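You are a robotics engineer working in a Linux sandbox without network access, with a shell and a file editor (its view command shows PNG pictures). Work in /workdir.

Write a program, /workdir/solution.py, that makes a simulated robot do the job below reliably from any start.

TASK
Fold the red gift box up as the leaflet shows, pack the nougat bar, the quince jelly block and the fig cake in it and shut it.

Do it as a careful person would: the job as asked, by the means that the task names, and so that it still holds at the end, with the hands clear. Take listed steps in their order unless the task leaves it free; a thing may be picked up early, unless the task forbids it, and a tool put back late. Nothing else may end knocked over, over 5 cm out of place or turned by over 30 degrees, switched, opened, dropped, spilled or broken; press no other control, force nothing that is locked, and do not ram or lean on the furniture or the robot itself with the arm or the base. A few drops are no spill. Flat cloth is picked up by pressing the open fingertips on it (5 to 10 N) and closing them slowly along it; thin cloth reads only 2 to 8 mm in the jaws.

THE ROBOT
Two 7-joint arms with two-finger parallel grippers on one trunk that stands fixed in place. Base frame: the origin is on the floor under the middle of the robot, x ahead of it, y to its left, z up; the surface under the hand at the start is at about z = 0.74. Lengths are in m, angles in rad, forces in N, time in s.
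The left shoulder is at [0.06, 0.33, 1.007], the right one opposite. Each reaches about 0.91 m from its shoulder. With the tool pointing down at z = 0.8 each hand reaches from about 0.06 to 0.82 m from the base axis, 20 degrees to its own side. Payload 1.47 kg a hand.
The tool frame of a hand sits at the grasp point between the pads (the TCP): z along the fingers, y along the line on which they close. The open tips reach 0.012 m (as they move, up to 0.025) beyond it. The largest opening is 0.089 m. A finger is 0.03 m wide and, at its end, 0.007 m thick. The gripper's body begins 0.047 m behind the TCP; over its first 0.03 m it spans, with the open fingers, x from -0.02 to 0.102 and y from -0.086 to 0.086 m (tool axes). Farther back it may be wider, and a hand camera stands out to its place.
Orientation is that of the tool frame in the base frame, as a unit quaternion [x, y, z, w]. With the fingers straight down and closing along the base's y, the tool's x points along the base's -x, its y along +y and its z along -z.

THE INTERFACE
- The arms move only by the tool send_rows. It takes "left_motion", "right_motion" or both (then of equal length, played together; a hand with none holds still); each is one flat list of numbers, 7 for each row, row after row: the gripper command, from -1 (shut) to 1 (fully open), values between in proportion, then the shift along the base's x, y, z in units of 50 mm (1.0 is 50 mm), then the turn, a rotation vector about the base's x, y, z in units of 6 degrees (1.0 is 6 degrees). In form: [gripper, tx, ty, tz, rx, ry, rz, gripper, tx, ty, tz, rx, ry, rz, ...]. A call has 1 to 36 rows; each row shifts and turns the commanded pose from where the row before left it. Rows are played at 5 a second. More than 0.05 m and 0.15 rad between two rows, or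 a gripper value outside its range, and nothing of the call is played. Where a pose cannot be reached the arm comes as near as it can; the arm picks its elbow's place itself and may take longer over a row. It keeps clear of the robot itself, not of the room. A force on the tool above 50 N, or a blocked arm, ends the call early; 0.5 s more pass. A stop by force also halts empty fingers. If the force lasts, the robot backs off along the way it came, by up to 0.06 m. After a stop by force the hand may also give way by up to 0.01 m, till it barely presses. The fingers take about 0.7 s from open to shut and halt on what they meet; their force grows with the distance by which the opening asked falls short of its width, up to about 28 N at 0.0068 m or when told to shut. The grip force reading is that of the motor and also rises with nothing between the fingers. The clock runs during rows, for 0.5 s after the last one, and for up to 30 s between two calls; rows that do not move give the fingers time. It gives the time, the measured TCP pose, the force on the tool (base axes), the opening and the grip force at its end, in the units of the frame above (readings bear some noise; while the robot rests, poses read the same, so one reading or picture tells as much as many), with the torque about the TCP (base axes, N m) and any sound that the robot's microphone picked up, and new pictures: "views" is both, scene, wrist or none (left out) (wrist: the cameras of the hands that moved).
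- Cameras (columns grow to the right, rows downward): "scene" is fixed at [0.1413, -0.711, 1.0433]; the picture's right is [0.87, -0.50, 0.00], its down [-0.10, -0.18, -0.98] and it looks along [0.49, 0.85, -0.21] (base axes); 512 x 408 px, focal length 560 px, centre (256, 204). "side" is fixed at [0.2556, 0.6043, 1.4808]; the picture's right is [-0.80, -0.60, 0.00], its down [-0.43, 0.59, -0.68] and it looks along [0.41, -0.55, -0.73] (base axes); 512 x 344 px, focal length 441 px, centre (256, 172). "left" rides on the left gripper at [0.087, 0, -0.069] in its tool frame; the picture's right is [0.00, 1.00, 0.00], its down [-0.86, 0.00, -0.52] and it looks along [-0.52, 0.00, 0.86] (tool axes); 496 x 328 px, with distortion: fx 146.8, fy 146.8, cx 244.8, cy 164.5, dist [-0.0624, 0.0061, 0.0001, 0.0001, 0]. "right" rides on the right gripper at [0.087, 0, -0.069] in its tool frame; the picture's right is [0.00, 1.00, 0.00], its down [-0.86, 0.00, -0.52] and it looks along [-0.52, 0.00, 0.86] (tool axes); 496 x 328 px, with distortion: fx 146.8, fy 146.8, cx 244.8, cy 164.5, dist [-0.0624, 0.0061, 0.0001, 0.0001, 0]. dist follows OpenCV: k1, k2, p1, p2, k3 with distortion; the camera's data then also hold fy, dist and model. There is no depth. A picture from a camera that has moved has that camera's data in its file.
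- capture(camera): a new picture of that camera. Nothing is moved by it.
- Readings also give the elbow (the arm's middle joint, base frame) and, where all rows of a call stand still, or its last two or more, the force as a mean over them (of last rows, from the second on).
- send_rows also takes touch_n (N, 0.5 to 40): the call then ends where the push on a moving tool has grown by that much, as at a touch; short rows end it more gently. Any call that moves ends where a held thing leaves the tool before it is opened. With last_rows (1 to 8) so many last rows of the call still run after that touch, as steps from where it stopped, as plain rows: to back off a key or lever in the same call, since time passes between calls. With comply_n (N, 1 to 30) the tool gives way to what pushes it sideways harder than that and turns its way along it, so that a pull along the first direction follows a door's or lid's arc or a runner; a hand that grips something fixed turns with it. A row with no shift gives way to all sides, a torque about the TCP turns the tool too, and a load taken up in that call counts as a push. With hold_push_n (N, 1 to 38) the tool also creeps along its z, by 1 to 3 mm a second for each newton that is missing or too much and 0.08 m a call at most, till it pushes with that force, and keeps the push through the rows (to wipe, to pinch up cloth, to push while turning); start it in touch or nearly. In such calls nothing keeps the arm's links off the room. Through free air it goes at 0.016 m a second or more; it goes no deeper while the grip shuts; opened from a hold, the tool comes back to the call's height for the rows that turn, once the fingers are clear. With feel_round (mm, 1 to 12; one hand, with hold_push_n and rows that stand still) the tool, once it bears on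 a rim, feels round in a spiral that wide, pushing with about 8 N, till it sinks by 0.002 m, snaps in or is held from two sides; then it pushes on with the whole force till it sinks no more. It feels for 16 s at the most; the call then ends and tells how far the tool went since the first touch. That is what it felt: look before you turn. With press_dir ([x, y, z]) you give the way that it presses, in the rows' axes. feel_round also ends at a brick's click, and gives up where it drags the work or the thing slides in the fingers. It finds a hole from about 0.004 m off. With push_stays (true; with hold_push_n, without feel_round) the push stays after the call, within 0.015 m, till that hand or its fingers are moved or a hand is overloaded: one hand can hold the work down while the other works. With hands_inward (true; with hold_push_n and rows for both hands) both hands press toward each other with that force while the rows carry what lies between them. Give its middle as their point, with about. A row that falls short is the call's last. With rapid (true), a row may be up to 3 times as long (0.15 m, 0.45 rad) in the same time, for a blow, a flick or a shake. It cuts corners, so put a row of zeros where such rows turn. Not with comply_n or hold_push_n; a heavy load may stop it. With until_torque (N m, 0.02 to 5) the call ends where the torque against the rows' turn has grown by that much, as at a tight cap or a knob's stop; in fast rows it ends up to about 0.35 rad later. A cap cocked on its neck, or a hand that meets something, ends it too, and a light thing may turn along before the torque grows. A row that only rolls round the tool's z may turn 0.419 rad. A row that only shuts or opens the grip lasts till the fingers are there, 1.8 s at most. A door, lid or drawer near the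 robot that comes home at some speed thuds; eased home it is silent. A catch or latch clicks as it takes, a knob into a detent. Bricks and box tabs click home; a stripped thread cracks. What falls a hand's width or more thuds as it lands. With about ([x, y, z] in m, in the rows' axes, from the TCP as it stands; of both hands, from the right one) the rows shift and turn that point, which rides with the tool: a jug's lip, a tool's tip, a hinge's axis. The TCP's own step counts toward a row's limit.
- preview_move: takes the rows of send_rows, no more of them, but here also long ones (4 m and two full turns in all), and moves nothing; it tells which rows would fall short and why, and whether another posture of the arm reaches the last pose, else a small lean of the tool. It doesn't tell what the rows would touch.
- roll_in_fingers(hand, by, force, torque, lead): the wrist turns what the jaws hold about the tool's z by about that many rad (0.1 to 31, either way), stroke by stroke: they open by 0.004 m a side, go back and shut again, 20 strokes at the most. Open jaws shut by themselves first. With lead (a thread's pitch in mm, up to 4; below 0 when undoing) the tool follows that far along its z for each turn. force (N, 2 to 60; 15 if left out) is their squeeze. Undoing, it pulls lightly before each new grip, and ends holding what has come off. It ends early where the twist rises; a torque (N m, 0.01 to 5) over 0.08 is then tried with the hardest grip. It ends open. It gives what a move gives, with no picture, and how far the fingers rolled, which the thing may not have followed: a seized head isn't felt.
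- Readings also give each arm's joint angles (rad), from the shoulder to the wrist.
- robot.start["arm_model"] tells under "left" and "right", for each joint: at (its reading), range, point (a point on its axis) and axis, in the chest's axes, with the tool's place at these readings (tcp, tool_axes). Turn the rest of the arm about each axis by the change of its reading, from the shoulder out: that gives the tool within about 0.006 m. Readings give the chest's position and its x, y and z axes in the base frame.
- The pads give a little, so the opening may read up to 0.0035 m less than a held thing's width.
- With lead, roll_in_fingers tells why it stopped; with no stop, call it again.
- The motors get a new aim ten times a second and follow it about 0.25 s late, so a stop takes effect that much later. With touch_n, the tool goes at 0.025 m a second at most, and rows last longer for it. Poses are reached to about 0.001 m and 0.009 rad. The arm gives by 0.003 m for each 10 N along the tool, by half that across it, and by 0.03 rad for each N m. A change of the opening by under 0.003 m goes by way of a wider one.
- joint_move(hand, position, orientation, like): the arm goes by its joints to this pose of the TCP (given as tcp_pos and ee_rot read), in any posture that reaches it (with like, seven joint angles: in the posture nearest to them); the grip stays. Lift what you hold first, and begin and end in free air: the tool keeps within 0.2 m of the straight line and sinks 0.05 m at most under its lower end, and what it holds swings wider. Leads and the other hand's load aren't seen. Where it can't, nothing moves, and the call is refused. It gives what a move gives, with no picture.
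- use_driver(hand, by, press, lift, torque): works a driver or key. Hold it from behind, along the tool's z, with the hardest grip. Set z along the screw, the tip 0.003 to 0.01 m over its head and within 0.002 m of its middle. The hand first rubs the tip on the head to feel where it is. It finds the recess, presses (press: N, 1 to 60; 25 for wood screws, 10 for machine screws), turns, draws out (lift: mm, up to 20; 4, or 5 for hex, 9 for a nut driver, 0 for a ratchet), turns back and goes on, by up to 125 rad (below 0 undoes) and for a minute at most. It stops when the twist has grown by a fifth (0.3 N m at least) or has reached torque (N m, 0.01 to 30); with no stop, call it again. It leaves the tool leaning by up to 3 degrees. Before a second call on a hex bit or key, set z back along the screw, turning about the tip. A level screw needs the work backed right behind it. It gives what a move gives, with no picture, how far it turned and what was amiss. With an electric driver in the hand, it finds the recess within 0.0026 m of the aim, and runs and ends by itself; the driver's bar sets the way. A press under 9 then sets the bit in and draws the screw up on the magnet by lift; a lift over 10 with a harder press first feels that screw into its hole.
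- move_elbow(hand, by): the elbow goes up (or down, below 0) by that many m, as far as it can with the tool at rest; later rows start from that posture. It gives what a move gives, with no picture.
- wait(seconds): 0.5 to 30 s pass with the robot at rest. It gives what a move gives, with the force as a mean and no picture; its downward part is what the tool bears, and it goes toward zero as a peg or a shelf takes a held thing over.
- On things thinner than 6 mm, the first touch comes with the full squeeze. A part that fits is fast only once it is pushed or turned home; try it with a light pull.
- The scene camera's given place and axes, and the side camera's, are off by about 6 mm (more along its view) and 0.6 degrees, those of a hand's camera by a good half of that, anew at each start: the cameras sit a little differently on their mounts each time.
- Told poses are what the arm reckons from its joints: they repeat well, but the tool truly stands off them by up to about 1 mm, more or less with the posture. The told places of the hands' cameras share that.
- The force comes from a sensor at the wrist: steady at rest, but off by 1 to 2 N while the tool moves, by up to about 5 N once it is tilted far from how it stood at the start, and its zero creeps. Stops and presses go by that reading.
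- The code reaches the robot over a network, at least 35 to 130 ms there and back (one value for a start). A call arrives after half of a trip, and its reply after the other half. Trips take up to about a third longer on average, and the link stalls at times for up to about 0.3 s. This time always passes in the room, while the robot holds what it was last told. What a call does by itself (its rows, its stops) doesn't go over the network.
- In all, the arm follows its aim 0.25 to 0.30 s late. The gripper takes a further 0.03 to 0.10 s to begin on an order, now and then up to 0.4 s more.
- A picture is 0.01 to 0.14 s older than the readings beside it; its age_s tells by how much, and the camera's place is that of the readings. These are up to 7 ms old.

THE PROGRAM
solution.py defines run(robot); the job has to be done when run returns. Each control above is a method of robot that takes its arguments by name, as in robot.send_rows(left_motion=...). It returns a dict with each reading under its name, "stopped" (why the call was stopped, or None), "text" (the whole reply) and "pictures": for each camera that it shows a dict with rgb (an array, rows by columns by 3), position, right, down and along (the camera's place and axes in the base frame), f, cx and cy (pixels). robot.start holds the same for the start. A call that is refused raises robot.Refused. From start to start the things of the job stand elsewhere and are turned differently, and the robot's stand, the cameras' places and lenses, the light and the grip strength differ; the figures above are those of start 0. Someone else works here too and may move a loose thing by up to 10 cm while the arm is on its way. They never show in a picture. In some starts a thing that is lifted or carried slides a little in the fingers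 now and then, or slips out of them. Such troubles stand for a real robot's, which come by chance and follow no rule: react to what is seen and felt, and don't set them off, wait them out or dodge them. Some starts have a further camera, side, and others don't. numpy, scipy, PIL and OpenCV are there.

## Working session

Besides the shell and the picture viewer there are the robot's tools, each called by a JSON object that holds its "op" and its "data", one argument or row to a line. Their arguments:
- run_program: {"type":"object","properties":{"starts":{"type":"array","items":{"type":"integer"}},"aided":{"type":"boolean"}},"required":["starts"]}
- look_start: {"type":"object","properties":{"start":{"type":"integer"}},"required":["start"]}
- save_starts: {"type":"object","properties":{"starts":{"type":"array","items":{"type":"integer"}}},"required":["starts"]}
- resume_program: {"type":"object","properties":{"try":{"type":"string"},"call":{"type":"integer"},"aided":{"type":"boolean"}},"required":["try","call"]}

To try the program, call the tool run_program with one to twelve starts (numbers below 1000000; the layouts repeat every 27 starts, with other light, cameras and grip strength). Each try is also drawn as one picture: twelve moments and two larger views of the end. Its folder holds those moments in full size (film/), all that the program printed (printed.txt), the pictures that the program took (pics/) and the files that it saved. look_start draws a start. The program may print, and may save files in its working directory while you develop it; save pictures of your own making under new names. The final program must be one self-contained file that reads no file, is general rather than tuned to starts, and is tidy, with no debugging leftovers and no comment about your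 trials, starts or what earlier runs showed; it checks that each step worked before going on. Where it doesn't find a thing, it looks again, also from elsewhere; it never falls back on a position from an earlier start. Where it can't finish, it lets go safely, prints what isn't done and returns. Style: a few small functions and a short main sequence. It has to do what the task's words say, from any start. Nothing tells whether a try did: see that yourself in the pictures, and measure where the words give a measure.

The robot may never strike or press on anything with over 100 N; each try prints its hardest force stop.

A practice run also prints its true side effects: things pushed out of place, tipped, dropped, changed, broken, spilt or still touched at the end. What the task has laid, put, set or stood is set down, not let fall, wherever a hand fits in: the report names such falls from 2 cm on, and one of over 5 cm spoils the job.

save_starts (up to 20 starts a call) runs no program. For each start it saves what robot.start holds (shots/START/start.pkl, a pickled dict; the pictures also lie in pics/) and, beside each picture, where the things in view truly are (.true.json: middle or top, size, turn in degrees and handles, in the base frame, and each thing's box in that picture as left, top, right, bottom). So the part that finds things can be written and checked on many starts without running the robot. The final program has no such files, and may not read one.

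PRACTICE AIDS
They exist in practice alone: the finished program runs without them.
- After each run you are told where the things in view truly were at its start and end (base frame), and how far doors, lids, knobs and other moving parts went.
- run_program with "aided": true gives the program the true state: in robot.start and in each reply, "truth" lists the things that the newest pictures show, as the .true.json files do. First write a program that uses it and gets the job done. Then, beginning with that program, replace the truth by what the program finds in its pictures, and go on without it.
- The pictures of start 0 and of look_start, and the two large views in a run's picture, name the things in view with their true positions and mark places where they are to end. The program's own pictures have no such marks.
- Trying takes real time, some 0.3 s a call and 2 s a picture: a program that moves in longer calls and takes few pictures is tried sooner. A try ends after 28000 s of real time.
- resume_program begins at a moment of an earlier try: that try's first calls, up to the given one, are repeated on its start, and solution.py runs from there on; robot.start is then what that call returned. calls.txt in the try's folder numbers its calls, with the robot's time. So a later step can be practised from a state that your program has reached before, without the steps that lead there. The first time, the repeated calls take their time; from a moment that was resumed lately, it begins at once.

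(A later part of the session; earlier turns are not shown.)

```bash
cd /workdir; ls; wc -l src/*.py dev/*.py
```

```text
dev
pics
runs
shots
solution.py
src
start0
tools
view
   175 src/carry.py
   221 src/core.py
   201 src/main.py
   269 src/see.py
   349 src/steps.py
   175 src/top.py
    41 dev/aid.py
    25 dev/arm.py
     8 dev/ctest.py
     9 dev/design1.py
     7 dev/ed.py
    64 dev/fake.py
    10 dev/ftest.py
   109 dev/h.py
    40 dev/kin.py
    69 dev/lib.py
    85 dev/model.py
    17 dev/mtest.py
    34 dev/otest.py
    15 dev/otest2.py
    20 dev/postures.py
    32 dev/ptest.py
    20 dev/s2.py
   260 dev/steps_041.py
   360 dev/steps_045.py
   360 dev/steps_046.py
    23 dev/stest.py
    21 dev/ttest.py
    21 dev/v.py
    24 dev/vtest.py
  3064 total
```

```bash
cd /workdir; cat src/core.py src/main.py
```

```text
import re

import numpy as np
from scipy.spatial.transform import Rotation as Rot

TABLE = 740.0
CARD = 3.0
TIP = 24.5
OPEN = 88.9
POSTURE = [0.4, 0.0, 0.0, 2.1, 0.0, 1.2, -2.7]


LOG = PEEK = TAB = print


class Unfinished(Exception):
    """A step could not be done."""


def insist(what, step, tries=3):
    """Repeats a step until it reports success."""
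    if not any(step() for _ in range(tries)):
        raise Unfinished(what)


def sd(a):
    return np.sin(np.radians(a))


def cd(a):
    return np.cos(np.radians(a))


def spin(a):
    return np.array([[cd(a), -sd(a)], [sd(a), cd(a)]])


def wrap(a, period=360):
    return (a + period / 2) % period - period / 2


def attitude(pose):
    """A pose is TCP x, y, z, the hand's lean along x and y, and the camera's bearing."""
    lx, ly, bearing = pose[3:]
    return Rot.from_rotvec([-ly, lx, 0], degrees=True) * Rot.from_euler('xz', [180, bearing], degrees=True)


def tip_reach(gap):
    """How far the fingertips stand out beyond the TCP at this opening."""
    return TIP - 54.4 + np.sqrt(55 ** 2 - (gap / 2 - 8.2) ** 2)


def rows_needed(a, b, step, turn):
    d = b - a
    return int(np.ceil(max(np.linalg.norm(d[:3]) / step, (np.hypot(*d[3:5]) + abs(d[5])) / turn, 1e-3) - 1e-6))


class Frame:
    """A place on the table; with side -1 its x axis is mirrored, so that +x is the left hand's side."""

    def __init__(self, x, y, yaw, side=1):
        self.origin, self.yaw, self.side = np.array([x, y, TABLE]), yaw, side
        self.axes = np.eye(3)
        self.axes[:2, :2] = spin(yaw) * [side, 1]

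    def of(self, hand):
        return Frame(*self.origin[:2], self.yaw, hand.side)

    def point(self, q):
        return self.origin + np.asarray(q, float) @ self.axes.T

    def local(self, p):
        return (p - self.origin) @ self.axes

    def pose(self, q, lean=(0, 0), turn=0, at=(0, 0, TIP)):
        """The pose that puts the tool's point `at` on q; turn swings the camera from the front inward."""
        pose = np.r_[0, 0, 0, self.axes[:2, :2] @ lean, self.yaw + 270 - self.side * turn]
        pose[:3] = self.point(q) - attitude(pose).apply(np.multiply(at, [1, self.side, 1]))
        return pose


ROOM = Frame(0, 0, -90)


class Hand:
    def __init__(self, rig, name, side):
        self.rig, self.name, self.side, self.loaded = rig, name, side, False
        self.gap = self.read('finger_gap') * 1000
        self.mount, self.wood = np.zeros(6), np.zeros(3)
        self.pose = np.r_[0, 0, 0, 0, 0, 180 - side * 150]
        self.sync()

    def read(self, key):
        return np.array(self.rig.reply[f'{self.name}_{key}'])

    def measured(self):
        rot = Rot.from_quat(self.read('ee_rot'))
        up = -rot.apply([0, 0, 1])
        lean = up[:2] / max(np.hypot(*up[:2]), 1e-9) * np.degrees(np.arccos(np.clip(up[2], -1, 1)))
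        x = (Rot.from_rotvec([lean[1], -lean[0], 0], degrees=True) * rot).apply([1, 0, 0])
        bearing = self.pose[5] + wrap(np.degrees(np.arctan2(x[1], x[0])) - self.pose[5])
        return np.r_[self.read('tcp_pos') * 1000, lean, bearing]

    def sync(self):
        self.pose = self.measured()

    def where(self, frame, at=(0, 0, TIP)):
        pose = self.measured()
        return frame.local(pose[:3] + attitude(pose).apply(np.multiply(at, [1, frame.side, 1])))

    def steps(self, way, step, turn):
        poses = [self.pose]
        for pose in way:
            poses += list(np.linspace(poses[-1], pose, rows_needed(poses[-1], pose, step, turn) + 1)[1:])
        return poses[1:]

    def rows(self, stages):
        poses = [self.pose] + [pose for pose, _ in stages]
        return [[np.clip(2 * gap / OPEN - 1, -1, 1), *((b - a)[:3] / 50),
                 *((attitude(b) * attitude(a).inv()).as_rotvec(degrees=True) / 6)]
                for a, (b, gap) in zip(poses, stages)]

    def follow(self, stages, **options):
        """Plays one row for each pair of pose and opening; False if the robot stopped on the way."""
        while stages:
            self.gap = stages[:36][-1][1]
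            if self.rig.send({self.name + '_motion': self.rows(stages[:36])}, **options):
                self.pose, stages = stages[:36][-1][0], stages[36:]
                if 'out of reach' in self.rig.reply['text']:
                    self.sync()
                continue
            self.sync()
            slip = re.search(r'row (\d+).*left the tool', self.rig.reply['stopped'])
            if not slip or self.loaded:
                return False
            (pose, gap), *stages = stages[int(slip[1]) - 1:]
            stages = [(p, gap) for p in self.steps([pose], 15, 5)] + stages
        if 'hold_push_n' in options:
            self.sync()
        return True

    def go(self, *way, gap=None, step=30, turn=8, rest=0, **options):
        poses = self.steps(way, step, turn)
        poses += (poses[-1:] or [self.pose]) * rest
        return self.follow([(pose, self.gap if gap is None else gap) for pose in poses], **options)

    def fly(self, *way, **options):
        """Moves through free air and takes out what the arm is left short."""
        done = self.go(*way, **options)
        self.sync()
        if done and np.linalg.norm((self.pose - way[-1])[:3]) > 0.5:
            done = self.go(way[-1])
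        return done

    def touch(self, pose, force=2, step=1.0):
        """Creeps toward the pose; True if something was met."""
        return not self.go(pose, touch_n=force, step=step)

    def jump(self, pose):
        """Goes by the joints, into the arm's usual posture."""
        like = POSTURE[:6] + [POSTURE[6] + np.radians(self.side * (180 - pose[5]))]
        try:
            self.rig.reply = self.rig.robot.joint_move(hand=self.name, position=list(pose[:3] / 1000),
                                                       orientation=list(attitude(pose).as_quat()), like=like)
            self.pose = pose
        except self.rig.robot.Refused:
            self.go(pose)
        self.sync()

    def settle(self, pose, **options):
        """Goes to a place in free air and turns there by the joints, which keeps the arm's posture from winding up."""
        self.go(np.r_[pose[:5], self.pose[5]], **options)
        self.jump(pose)

    def shifted(self, d):
        return self.pose + np.r_[d, 0, 0, 0]

    def rise(self, height):
        self.sync()
        self.go(self.shifted([0, 0, max(TABLE + height - self.pose[2], 1)]), step=20)
        self.sync()


class Rig:
    def __init__(self, robot):
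        self.robot, self.reply, self.clicks = robot, robot.start, 0
        self.left, self.right = Hand(self, 'left', -1), Hand(self, 'right', 1)
        self.left.other, self.right.other = self.right, self.left
        self.hands = self.left, self.right

    def nearest(self, place):
        return self.left if place[1] > 0 else self.right

    def send(self, motions, **options):
        flat = {k: [float(v) for row in rows for v in row] for k, rows in motions.items()}
        self.reply = self.robot.send_rows(**flat, **options)
        self.clicks += 'click' in str(self.reply.get('heard'))
        return not self.reply['stopped']

    def wait(self, seconds):
        self.reply = self.robot.wait(seconds=seconds)

    def both(self, poses, gap=0, step=30, rest=0, **options):
        """Moves the two hands together; poses lists pairs of left and right poses."""
        ways = [[], []]
        for pair in poses:
            starts = [way[-1] if way else hand.pose for way, hand in zip(ways, self.hands)]
            n = max(rows_needed(a, b, step, 8) for a, b in zip(starts, pair))
            for way, a, b in zip(ways, starts, pair):
                way += list(np.linspace(a, b, n + 1)[1:])
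        ways = [way + way[-1:] * rest for way in ways]
        for k in range(0, len(ways[0]), 36):
            parts = [[(pose, gap) for pose in way[k:k + 36]] for way in ways]
            done = self.send({h.name + '_motion': h.rows(part) for h, part in zip(self.hands, parts)}, **options)
            for hand, part in zip(self.hands, parts):
                hand.pose, hand.gap = part[-1]
                if not done or 'out of reach' in self.reply['text']:
                    hand.sync()
            if not done:
                return False
        return True
from carry import *

SIDE_VIEW = (190, -10, 170), 55, 90


def make_room(rig, box, table):
    """Moves the sweets out of the way and slides the blank to where both hands can work on it."""
    def park(name):
        for _ in range(4):
            place, lane = table.seek(rig, name), table.lane(box.place, goal)
            hand = rig.nearest(place - box.place)
            spot = table.room(name, lane, hand.side)
            if not (lane & table.top.paint([rectangle(place, SWEETS[name])])).any() or np.linalg.norm((spot - place)[:2]) < 8:
                break
            shift(hand, box, table, name, spot)

    def slid():
        for name in SWEETS:
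            park(name)
        slide(rig, box, table, goal)
        return box.away(goal) < 12

    box.state[2] = wrap(box.state[2] + 90) - 90
    goal = table.work_place
    LOG('front', table.front, goal)
    insist('sliding the box into reach', slid, 7)


def pin(hand, box, spot, lean):
    """Holds the card down, and has the other hand look whether it is held at the right spot."""
    hand.rise(130)
    held = hold(hand, box, spot, (lean, 0))
    box.look(hand.other, (120, 60, 180), 0)
    return held and np.linalg.norm(hand.where(box.of(hand))[:2] - spot) < 20


def lift(hand, box, crease, plane, rim, look):
    """Pries a flat flap up, so that a finger can get behind it."""
    def lifted():
        pry(plane(), *rim)
        hand.rise(110)
        box.expect(crease, 15, 8)
        box.look(hand, *look)
        return box[crease] > 9

    insist(f'lifting the {crease}', lifted, 4)


def fold_long_walls(rig, box, table):
    hand = rig.nearest(table.work_place)
    holder = hand.other

    def base_held():
        if box.away(table.work_place) > 20:
            holder.rise(170)
            make_room(rig, box, table)
        box.ready(hand)
        box.ready(holder, 0)
        return pin(holder, box, (10, 30), 38) and box.away(table.work_place) <= 20

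    def front_stands():
        fold_front(Edge(hand, box, FRONT, 35))
        box.expect('front wall', 82)
        box.ready(hand)
        insist('holding the box down', lambda: pin(holder, box, (122, 0), 47))
        return box['front wall'] > 70

    def back_stands():
        fold_back(Edge(hand, box, BACK, 10), box['tuck'])
        box.expect('back wall', 86)
        box.expect('lid', 8, 4, False)
        box.look(hand, (180, 20, 250))
        return box['back wall'] > 72

    insist('holding the box down', base_held)
    lift(hand, box, 'tuck', lambda: Edge(hand, box, BACK, 20), (255, 56, 52), ((110, 130, 160), 0))
    lift(hand, box, 'front wall', lambda: Edge(hand, box, FRONT, 32), (108.7, 62, 50, 11), ((110, -20, 160), 0))
    insist('folding the front wall up', front_stands)
    insist('folding the back wall up', back_stands)
    holder.rise(150)


def clamp_by(hand, box, table):
    def clamped():
        box.look(hand, (170, -50, 200))
        return clamp(hand, box, table.work_place - [15, 0, 0])

    box.ready(hand.other)
    box.ready(hand)
    insist('holding the box by its front wall', clamped)
    box.expect('front wall', 87, 2, False)
    box.look(hand.other)


def fold_ears(hand, box):
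    def folded():
        fold_ear(hand, box, face)
        box.expect(ear, 93)
        box.look(hand, (170, 0, 120), 60, 90)
        return box[ear] > 70

    box.ready(hand, 90)
    for face, ear in (-1, f'{hand.name} front ear'), (1, f'{hand.name} back ear'):
        insist(f'folding the {ear} in', folded)


def fold_side(hand, box):
    box.ready(hand)
    lift(hand, box, f'{hand.name} inner wall', lambda: Blade(hand, box, OUT, -15), (215, 66, 52), ())
    raise_wall(Blade(hand, box, OUT, -15))
    box.ready(hand, 0)
    insist(f'locking the {hand.name} side wall', lambda: roll_wall(hand, box), 2)
    for crease in 'outer wall', 'wall top', 'inner wall':
        box.expect(f'{hand.name} {crease}', 90, 1, False)


def fold_sides(rig, box, table):
    """All four ears go in before a side is locked, as a locked side leaves the long walls no play."""
    hand = rig.nearest(table.work_place)
    clamp_by(hand.other, box, table)
    fold_ears(hand, box)
    unclamp(hand.other)
    clamp_by(hand, box, table)
    fold_ears(hand.other, box)
    fold_side(hand.other, box)
    unclamp(hand)
    clamp_by(hand.other, box, table)
    fold_side(hand, box)
    unclamp(hand.other)
    box.ready(hand.other)
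    box.ready(hand)
    box.look(hand)


def pack_sweets(rig, box, table):
    for name in SWEETS:
        insist(f'packing the {name}', lambda: pack(rig, box, table, name), 7)


def steady_by(hand, box):
    def steadied():
        hand.rise(150)
        box.ready(hand, 0)
        met = steady(hand, box)
        box.look(hand.other, *SIDE_VIEW)
        return met and np.linalg.norm(hand.where(box.of(hand))[:2] - [89, -14]) < 8

    hand.other.rise(150)
    box.ready(hand.other, 90)
    insist('holding the box down', steadied)


def fold_lid_flaps(rig, box, table):
    """The tuck flap comes first, as folded wings would be in the way of the hand that bends it."""
    hand = rig.nearest(table.work_place).other

    def tuck_folded():
        box.ready(hand, 250)
        fold_tuck(hand, box, box['back wall'], box['lid'], box['tuck'])
        box.expect('tuck', 74, 6)
        box.ready(hand, 90)
        box.look(hand, *SIDE_VIEW)
        return box['tuck'] > 55

    def wing_folded():
        fold_wing(hand, box, box['lid'])
        box.expect(f'{hand.name} wing', 90)
        box.look(hand, *SIDE_VIEW)
        return box[f'{hand.name} wing'] > 75

    steady_by(hand.other, box)
    insist('folding the tuck flap', tuck_folded)
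    insist(f'folding the {hand.name} wing', wing_folded)
    steady_by(hand, box)
    hand = hand.other
    insist(f'folding the {hand.name} wing', wing_folded)


def close(rig, box, table):
    hand = rig.nearest(table.work_place)
    box.ready(hand)
    shut(hand, box, box['back wall'], box['lid'], box['tuck'])
    hand.other.rise(170)
    box.expect('lid', 90)
    box.expect('tuck', 88, 1, False)
    box.look(hand)


STAGES = make_room, fold_long_walls, fold_sides, pack_sweets, fold_lid_flaps, close


def run(robot):
    rig = Rig(robot)
    try:
        views = survey(rig)
        box = Box(rig, views)
        table = Table(views, box.place)
        for stage in STAGES:
            stage(rig, box, table)
    except Unfinished as step:
        print(f'Not done: {step} and all that follows it.')
```

```bash
cd /workdir; cat src/steps.py
```

```text
from top import *

PAD = 15.0
FINGER = 5.0
HALF_X, HALF_Y = 83.25, 46.5
WALL = 62.5
OUT, BACK, FRONT = np.array([1, 0]), np.array([0, 1]), np.array([0, -1])


class Edge:
    """The upright plane across a crease: r runs outward along `out` from the box's middle, z up."""
    gap = OPEN

    def __init__(self, hand, box, out, along=0.0):
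        self.hand, self.frame, self.out = hand, box.of(hand), out
        self.base = np.abs(out[::-1]) * along
        self.turn = 0 if out[0] else 270
        self.sign = 1 if out[1] < 0 else -1

    def at(self, gap, finger=1, back=0.0):
        return 0, self.sign * finger * (gap / 2 + back), tip_reach(gap)

    def pose(self, r, z, lean=3, gap=OPEN, finger=1, back=0.0):
        """Puts the tip's edge of the outer (1) or inner (-1) finger on r, z."""
        return self.frame.pose([*(self.base + self.out * r), z], self.out * lean, self.turn, self.at(gap, finger, back))

    def where(self, gap=OPEN, finger=1):
        q = self.hand.where(self.frame, self.at(gap, finger))
        return np.array([q[:2] @ self.out, q[2]])

    def vector(self, r, z):
        return self.frame.axes @ [*(self.out * r), z]


class Blade(Edge):
    """The same plane, worked with the flat side of the shut fingers."""
    gap = 0

    def pose(self, r, z, lean=0):
        return self.frame.pose([*(self.base + self.out * r), z], self.out * lean, 270, self.at())

    def at(self, *_):
        return -PAD, 0, TIP


def hold(hand, box, spot, lean, turn=0, force=30):
    """Pins the card to the table with the shut fingertips."""
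    frame = box.of(hand)
    down = attitude(frame.pose([0, 0, 0], lean, turn)).as_matrix()[2]
    low = CARD + PAD * abs(down[0]) + FINGER * abs(down[1])
    hand.fly(frame.pose([*spot, 130], lean, turn), frame.pose([*spot, low + 5], lean, turn), gap=0)
    if not hand.touch(frame.pose([*spot, low - 5], lean, turn), 3, 1.5):
        return False
    press = dict(hold_push_n=force, push_stays=True, press_dir=[0, 0, -1])
    hand.go(rest=4, **press)
    for _ in range(2):
        side = hand.read('wrist_force') * [1, 1, 0]
        if np.linalg.norm(side) > 3:
            hand.go(hand.shifted(side / 2.2), step=1.5, rest=1, **press)
    return hand.read('wrist_force')[2] > force / 2


def pry(edge, end, length, top, force=10):
    """Lifts a flat flap by friction on its rim, far enough that it stays off the table."""
    hand = edge.hand
    hand.fly(edge.pose(end + 7, 120), edge.pose(end + 7, 5), gap=edge.gap)
    hand.touch(edge.pose(end + 7, -2))
    z = edge.where()[1] + 0.3
    hand.go(edge.pose(end + 5, z))
    if not hand.touch(edge.pose(end - 7, z), 1.5):
        return False

    def push(angle):
        return dict(hold_push_n=force, push_stays=True, press_dir=list(edge.vector(-cd(angle), -sd(angle))))

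    hand.go(rest=4, **push(4))
    for a, b in (0, 12), (12, 30), (30, top):
        arc = [edge.vector(length * (cd(k) - cd(a)), length * (sd(k) - sd(a))) for k in np.linspace(a, b, 6)[1:]]
        hand.go(*map(hand.shifted, arc), **push((a + b) / 2))
    r, z = edge.where()
    hand.go(edge.pose(r + 14, z - 6), edge.pose(end + 8, z - 16), step=5)
    hand.sync()
    return True


def swing(edge, hinge, tip, angles, **options):
    """Swings a raised rim about the crease with the pad; tip is the rim's place at rest, from the crease."""
    radius, first = np.hypot(*tip), np.degrees(np.arctan2(tip[1], tip[0]))

    def pose(a):
        r = radius - np.interp(a, [first, first + 15, first + 40], [0, 4, 11])
        under = np.interp(a, [first, 50, 90], [tip[1] - 3, 7, 17])
        return edge.pose(hinge + r * cd(a), r * sd(a) - under)

    return edge.hand.go(*map(pose, angles), step=15, **options)


def wall_pose(edge, a, lean=3, gap=OPEN):
    """The outer fingertip on the outside of a long wall that stands at the angle a."""
    if a <= 90:
        return edge.pose(HALF_Y + WALL * cd(a) + 1.5 * sd(a), max(3, WALL * sd(a) - 14.5), lean, gap)
    return edge.pose(HALF_Y + 48 * cd(a) + 1.5 * sd(a), 1.5 + 48 * sd(a) - 1.5 * cd(a), lean, gap)


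def overfold(edge, lean, gap, most=154):
    """Presses a long wall far past upright and keeps it there, so that it springs back to upright."""
    hand = edge.hand
    hand.go(*[wall_pose(edge, a, lean, gap) for a in np.linspace(136, most, 4)], step=2)
    hand.rig.wait(20)


def fold_front(edge):
    hand = edge.hand
    hand.fly(edge.pose(118, 70), edge.pose(113, 3))
    hand.go(*[wall_pose(edge, a) for a in np.linspace(20, 132, 14)], step=10)
    overfold(edge, 3, OPEN)
    hand.go(*[wall_pose(edge, a) for a in np.linspace(140, 76, 8)], step=10)
    hand.go(hand.shifted(edge.vector(10, 0)))
    hand.rise(200)


def fold_back(edge, tuck=15):
    hand = edge.hand
    tip = np.array([152.5 + 56 * cd(tuck) + 1.5 * sd(tuck), 1.5 + 56 * sd(tuck) - 1.5 * cd(tuck)])
    hand.fly(edge.pose(262, 90), edge.pose(262, 3))
    swing(edge, HALF_Y, tip, np.linspace(np.degrees(np.arctan2(tip[1], tip[0])), 134, 26))
    start = edge.where()
    hand.go(edge.pose(*start, 35))
    hand.follow([(edge.pose(*start, 35, gap), gap) for gap in np.linspace(OPEN, 0, 10)])
    hand.go(wall_pose(edge, 130, 30, 0), step=10)
    overfold(edge, 30, 0, 152)
    hand.go(wall_pose(edge, 130, 30, 0), edge.pose(*start, 35, 0), step=10)
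    hand.go(*[edge.pose(HALF_Y + 185 * cd(a), 185 * sd(a), np.interp(a, [70, 135], [10, 35]), 0) for a in range(130, 59, -10)], step=15)
    hand.rise(280)


PINCH = [(-4, 14.5, 37), (6, 14.5, 37), (12, 8.5, 31), (16, 5.5, 28), (20, 4.5, 23), (23, 3, 19), (25, 3, 15.5)]


class Flap:
    """A side flap of a standing panel; face is the way along y that the panel's outside looks."""
    lean = 60

    def __init__(self, hand, box, hinge, face, height):
        self.hand, self.frame, self.hinge, self.face, self.height = hand, box.of(hand), np.array(hinge), face, height
        self.away = np.r_[self.frame.axes @ [70, 0, 30], 0, 0, 0]

    def behind(self, a, radius, clear):
        return self.hinge + radius * np.array([cd(a), -self.face * sd(a)]) + clear * np.array([sd(a), self.face * cd(a)])

    def low(self, a, clear=1.5):
        """The lower corner of the shut fingers on the flap."""
        face, yaw = self.face, max(a - 35, 0) * (self.face > 0)
        return self.frame.pose([*self.behind(a, 34, clear), self.height - 24], spin(-yaw) @ (self.lean, 0),
                               90 + face * 25 + yaw, (-PAD, -face * FINGER, TIP))

    def high(self, a, radius, gap=0, clear=1.5):
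        """The upper corner of the inner finger on the flap."""
        at = PAD, -self.face * (gap / 2 + FINGER * np.interp(a, [60, 90], [1, 0])), tip_reach(gap)
        return self.frame.pose([*self.behind(a, radius, clear), self.height], (self.lean, 0), 90, at)

    def astride(self, depth, outside, gap):
        return self.frame.pose([*(self.hinge + [-depth, self.face * outside]), self.height], (self.lean, 0), 90,
                               (PAD, self.face * gap / 2, tip_reach(gap)))

    def approach(self, start):
        self.hand.fly(start + self.away + [0, 0, 80, 0, 0, 0], start + self.away, start, gap=0)

    def pinch(self, a, radius, tight):
        """Presses the half-folded flap nearly flat on its panel, so that it springs back to a right angle."""
        hand, stages = self.hand, [k for k in PINCH if k[2] >= tight + 3] + [(25, 3, tight)]
        hand.follow([(self.high(a, radius, gap), gap) for gap in np.linspace(0, PINCH[0][2], 5)[1:]])
        hand.go(self.astride(*stages[0]), self.astride(*stages[1]), step=5)
        hand.follow([(self.astride(*k), k[2]) for k in stages[1:]])
        hand.rig.wait(12)
        LOG('pinch', hand.read('finger_gap') * 1000, hand.read('grasp_force'), hand.read('wrist_force'))
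        hand.follow([(self.astride(depth, 3, gap), gap) for depth, _, gap in stages[:1:-1]])
        hand.go(self.astride(-25, 3, hand.gap), step=6)
        hand.go(hand.pose + self.away)


def fold_ear(hand, box, face):
    """Pushing low down keeps the wall from leaning over, which would jam the ear on the floor."""
    ear = Flap(hand, box, (80, face * HALF_Y), face, 35)
    ear.approach(ear.low(0, 22))
    hand.go(*map(ear.low, range(0, 71 if face > 0 else 61, 10)), ear.high(70, 24), step=5)
    ear.pinch(70, 24, 12)


def fold_wing(hand, box, lid):
    wing = Flap(hand, box, (72, 44.5 - 38 * sd(lid + 2)), 1, 102)
    wing.approach(wing.high(0, 42, 0, 26))
    hand.go(*[wing.high(a, 42 - a / 16) for a in range(0, 81, 10)], step=5)
    wing.pinch(80, 37, 17.5)


def raise_wall(blade):
    """Swings the side wall up against the ears and irons the narrow top flat, so that both its creases will fold."""
    hand = blade.hand

    def arc(radius, a, lean=0, under=0):
        return blade.pose(HALF_X + radius * cd(a), radius * sd(a) - under, lean)

    hand.fly(blade.pose(226, 100), blade.pose(226, 12), gap=0)
    hand.go(blade.pose(222, 4), blade.pose(210, 4), step=8)
    hand.go(*[arc(np.interp(a, [10, 40, 100], [127, 122, 112]), a, 0, np.interp(a, [10, 60, 100], [16, 12, 0]))
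              for a in range(10, 101, 10)], step=8)
    hand.go(arc(112, 70, 10), arc(112, 45, 25), arc(105, 35, 32), arc(79, 36, 32), step=15)
    hand.go(*[arc(79, a, (88 - a) * 0.6) for a in range(40, 89, 8)], step=5)
    for k in (78, 77), (72, 73), (67, 69), (66, 61):
        hand.go(blade.pose(*k), step=2)
    hand.go(blade.pose(68, 75), blade.pose(110, 100), blade.pose(150, 120), blade.pose(160, 160), step=12)


DOWN = dict(press_dir=[0, 0, -1])


def clamp(hand, box, place, wide=56):
    """Takes the front wall between the pads, draws the box to the place and bears down on it there."""
    def pose(y, z):
        return box.of(hand).pose([26, y, z], (33, -3), 270)

    hand.fly(pose(-54, 130), pose(-54, 42), gap=wide)
    hand.follow([(pose(-48.5 - gap / 10, 42), gap) for gap in np.linspace(wide, 0, 9)])
    hand.go(rest=2)
    if not 1 < hand.read('finger_gap') * 1000 < 5:
        return unclamp(hand)
    box.state[:3] = place
    hand.go(pose(-48.5, 42), step=6, turn=2)
    hand.go(rest=4, hold_push_n=16, push_stays=True, **DOWN)
    return True


def unclamp(hand):
    hand.sync()
    hand.go(gap=30, rest=3)
    hand.rise(170)


ROLL = [(150, 80), (62, 76), (38, 66)]
CURL = [(39, 58), (40, 52), (42, 46), (44, 40), (46, 34), (48, 28), (50, 23), (52, 18), (53, 14), (54, 12)]


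def roll_wall(hand, box):
    """Rolls the inner half of the side wall over the ears, pinches it to them and presses its tab home; True if that clicked.
    The pinch is low and rises a little, as pads that drag downward would jam the tab on the floor."""
    frame, clicks = box.of(hand), hand.rig.clicks

    def inner(x, z, gap):
        return frame.pose([x, 3, z], (0, -30), 0, (PAD, gap / 2, tip_reach(gap)))

    def astride(*way):
        hand.follow([(inner(x, z, 86 - x), 86 - x) for x, z in way])

    def pressed(gap):
        hand.go(inner(80, 14, 0), gap=gap, rest=2)
        hand.go(rest=6, hold_push_n=22, push_stays=True, **DOWN)
        TAB(hand, f'press{gap}')
        return hand.rig.clicks > clicks

    hand.fly(inner(170, 150, 60), inner(*ROLL[0], 60), gap=60)
    hand.go(*[inner(*k, 60) for k in ROLL[1:]], step=5)
    hand.follow([(inner(x, z, min(96 - x, 120 - 1.6 * x)), min(96 - x, 120 - 1.6 * x)) for x, z in CURL])
    for _ in range(3):
        astride(*np.linspace((57, 12), (75, 13.5), 7))
        hand.go(inner(80, 14, 0), gap=0, rest=2)
        TAB(hand, 'pinched')
        if hand.rig.clicks > clicks or any(map(pressed, (8, 11, 5, 14))):
            break
        astride((70, 12), (66, 12), (63, 12), (60, 12))
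    hand.go(inner(70, 14, 20), gap=20, rest=1)
    hand.go(inner(70, 100, 20), step=15)
    return hand.rig.clicks > clicks


def steady(hand, box, force=28):
    """Bears down on the top of the side wall with one fingertip, clear of the lid's way."""
    frame = box.of(hand)

    def pose(z):
        return frame.pose([81, -14, z], (30, 0), 0, (0, 10, tip_reach(20)))

    hand.fly(pose(110) + np.r_[frame.axes @ [30, 0, 0], 0, 0, 0], pose(72), gap=20)
    met = hand.touch(pose(60), 3, 1.5)
    hand.go(rest=5, hold_push_n=force, push_stays=True, **DOWN)
    return met


def lid_chain(back, lid, tuck):
    """Side view: the tuck flap's crease, and the directions in which lid and flap run."""
    a = np.cumsum([back - 90, lid, tuck])
    runs = np.c_[-sd(a), cd(a)]
    return np.array([HALF_Y, CARD / 2]) + [62.9, 89.6] @ runs[:2], runs[1], runs[2]


def fold_tuck(hand, box, back, lid, tuck, most=125):
    """Takes the tuck flap by its side edge with a level hand and rolls it about its crease."""
    frame = box.of(hand)

    def pose(angle, x=54):
        corner, _, run = lid_chain(back, lid, angle)
        return frame.pose([x, *(corner + 31 * run)], (90, 0), 360 - back - lid - angle)

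    hand.fly(pose(tuck, 150), pose(tuck), gap=36)
    hand.go(gap=0, rest=3)
    LOG('tuck grip', hand.read('finger_gap') * 1000)
    hand.go(*map(pose, np.linspace(tuck, most, 25)[1:]), turn=6)
    hand.rig.wait(15)
    hand.go(*map(pose, np.linspace(most, 76, 9)[1:]), turn=6)
    hand.go(gap=16, rest=2)
    hand.go(pose(76, 150), step=15)


CLOSING = [(30, 78, 40), (38, 98, 40), (48, 108, 40), (58, 109, 40), (68, 104, 36)]


def shut(hand, box, back, lid, tuck, wide=60):
    """One fingertip lowers the lid while the other keeps the tuck flap bent, until the flap is behind the front wall."""
    frame = box.of(hand)

    def astride(back, lid, tuck, reach):
        corner, up, run = lid_chain(back, lid, tuck)
        front = corner + reach * run + spin(-90) @ run * CARD / 2
        corner = corner + spin(-90) @ up * CARD / 2 - front
        rear = corner - up * (corner @ up + np.sqrt(wide ** 2 - corner @ corner + (corner @ up) ** 2))
        return frame.pose([8, *(front + rear / 2)], (0, np.degrees(np.arctan2(-rear[1], rear[0]))), 270, (0, 0, tip_reach(wide)))

    def on_lid(angle, radius, lean=0, gap=wide):
        corner, up, _ = lid_chain(90, angle, 0)
        return frame.pose([8, *(corner - (89.6 - radius) * up + spin(-90) @ up * CARD / 2)], (0, lean), 270, (0, -gap / 2, tip_reach(gap)))

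    first = astride(back, lid - 3, tuck - 12, 40)
    hand.fly(*[first + np.r_[frame.axes @ d, 0, 0, 0] for d in ([130, 0, 50], [50, 5, 25], [0, 5, 12])], gap=OPEN)
    hand.go(first)
    hand.go(gap=wide, rest=2)
    PEEK(hand, 'astride')
    way = np.array([(back, lid - 3, tuck - 12, 40)] + [(91, *k) for k in CLOSING])
    for a, b in zip(way, way[1:]):
        hand.go(*[astride(*k) for k in np.linspace(a, b, 5)[1:]], step=6)
        PEEK(hand, b)
    for k in (72, 52), (80, 62), (86, 68), (90, 70):
        hand.go(on_lid(*k), step=4)
        PEEK(hand, k)
    hand.go(rest=5, hold_push_n=12, push_stays=True, **DOWN)
    PEEK(hand, 'pressed')
    hand.rig.wait(15)
    PEEK(hand, 'held')
    hand.rise(170)
    PEEK(hand, 'up')
```

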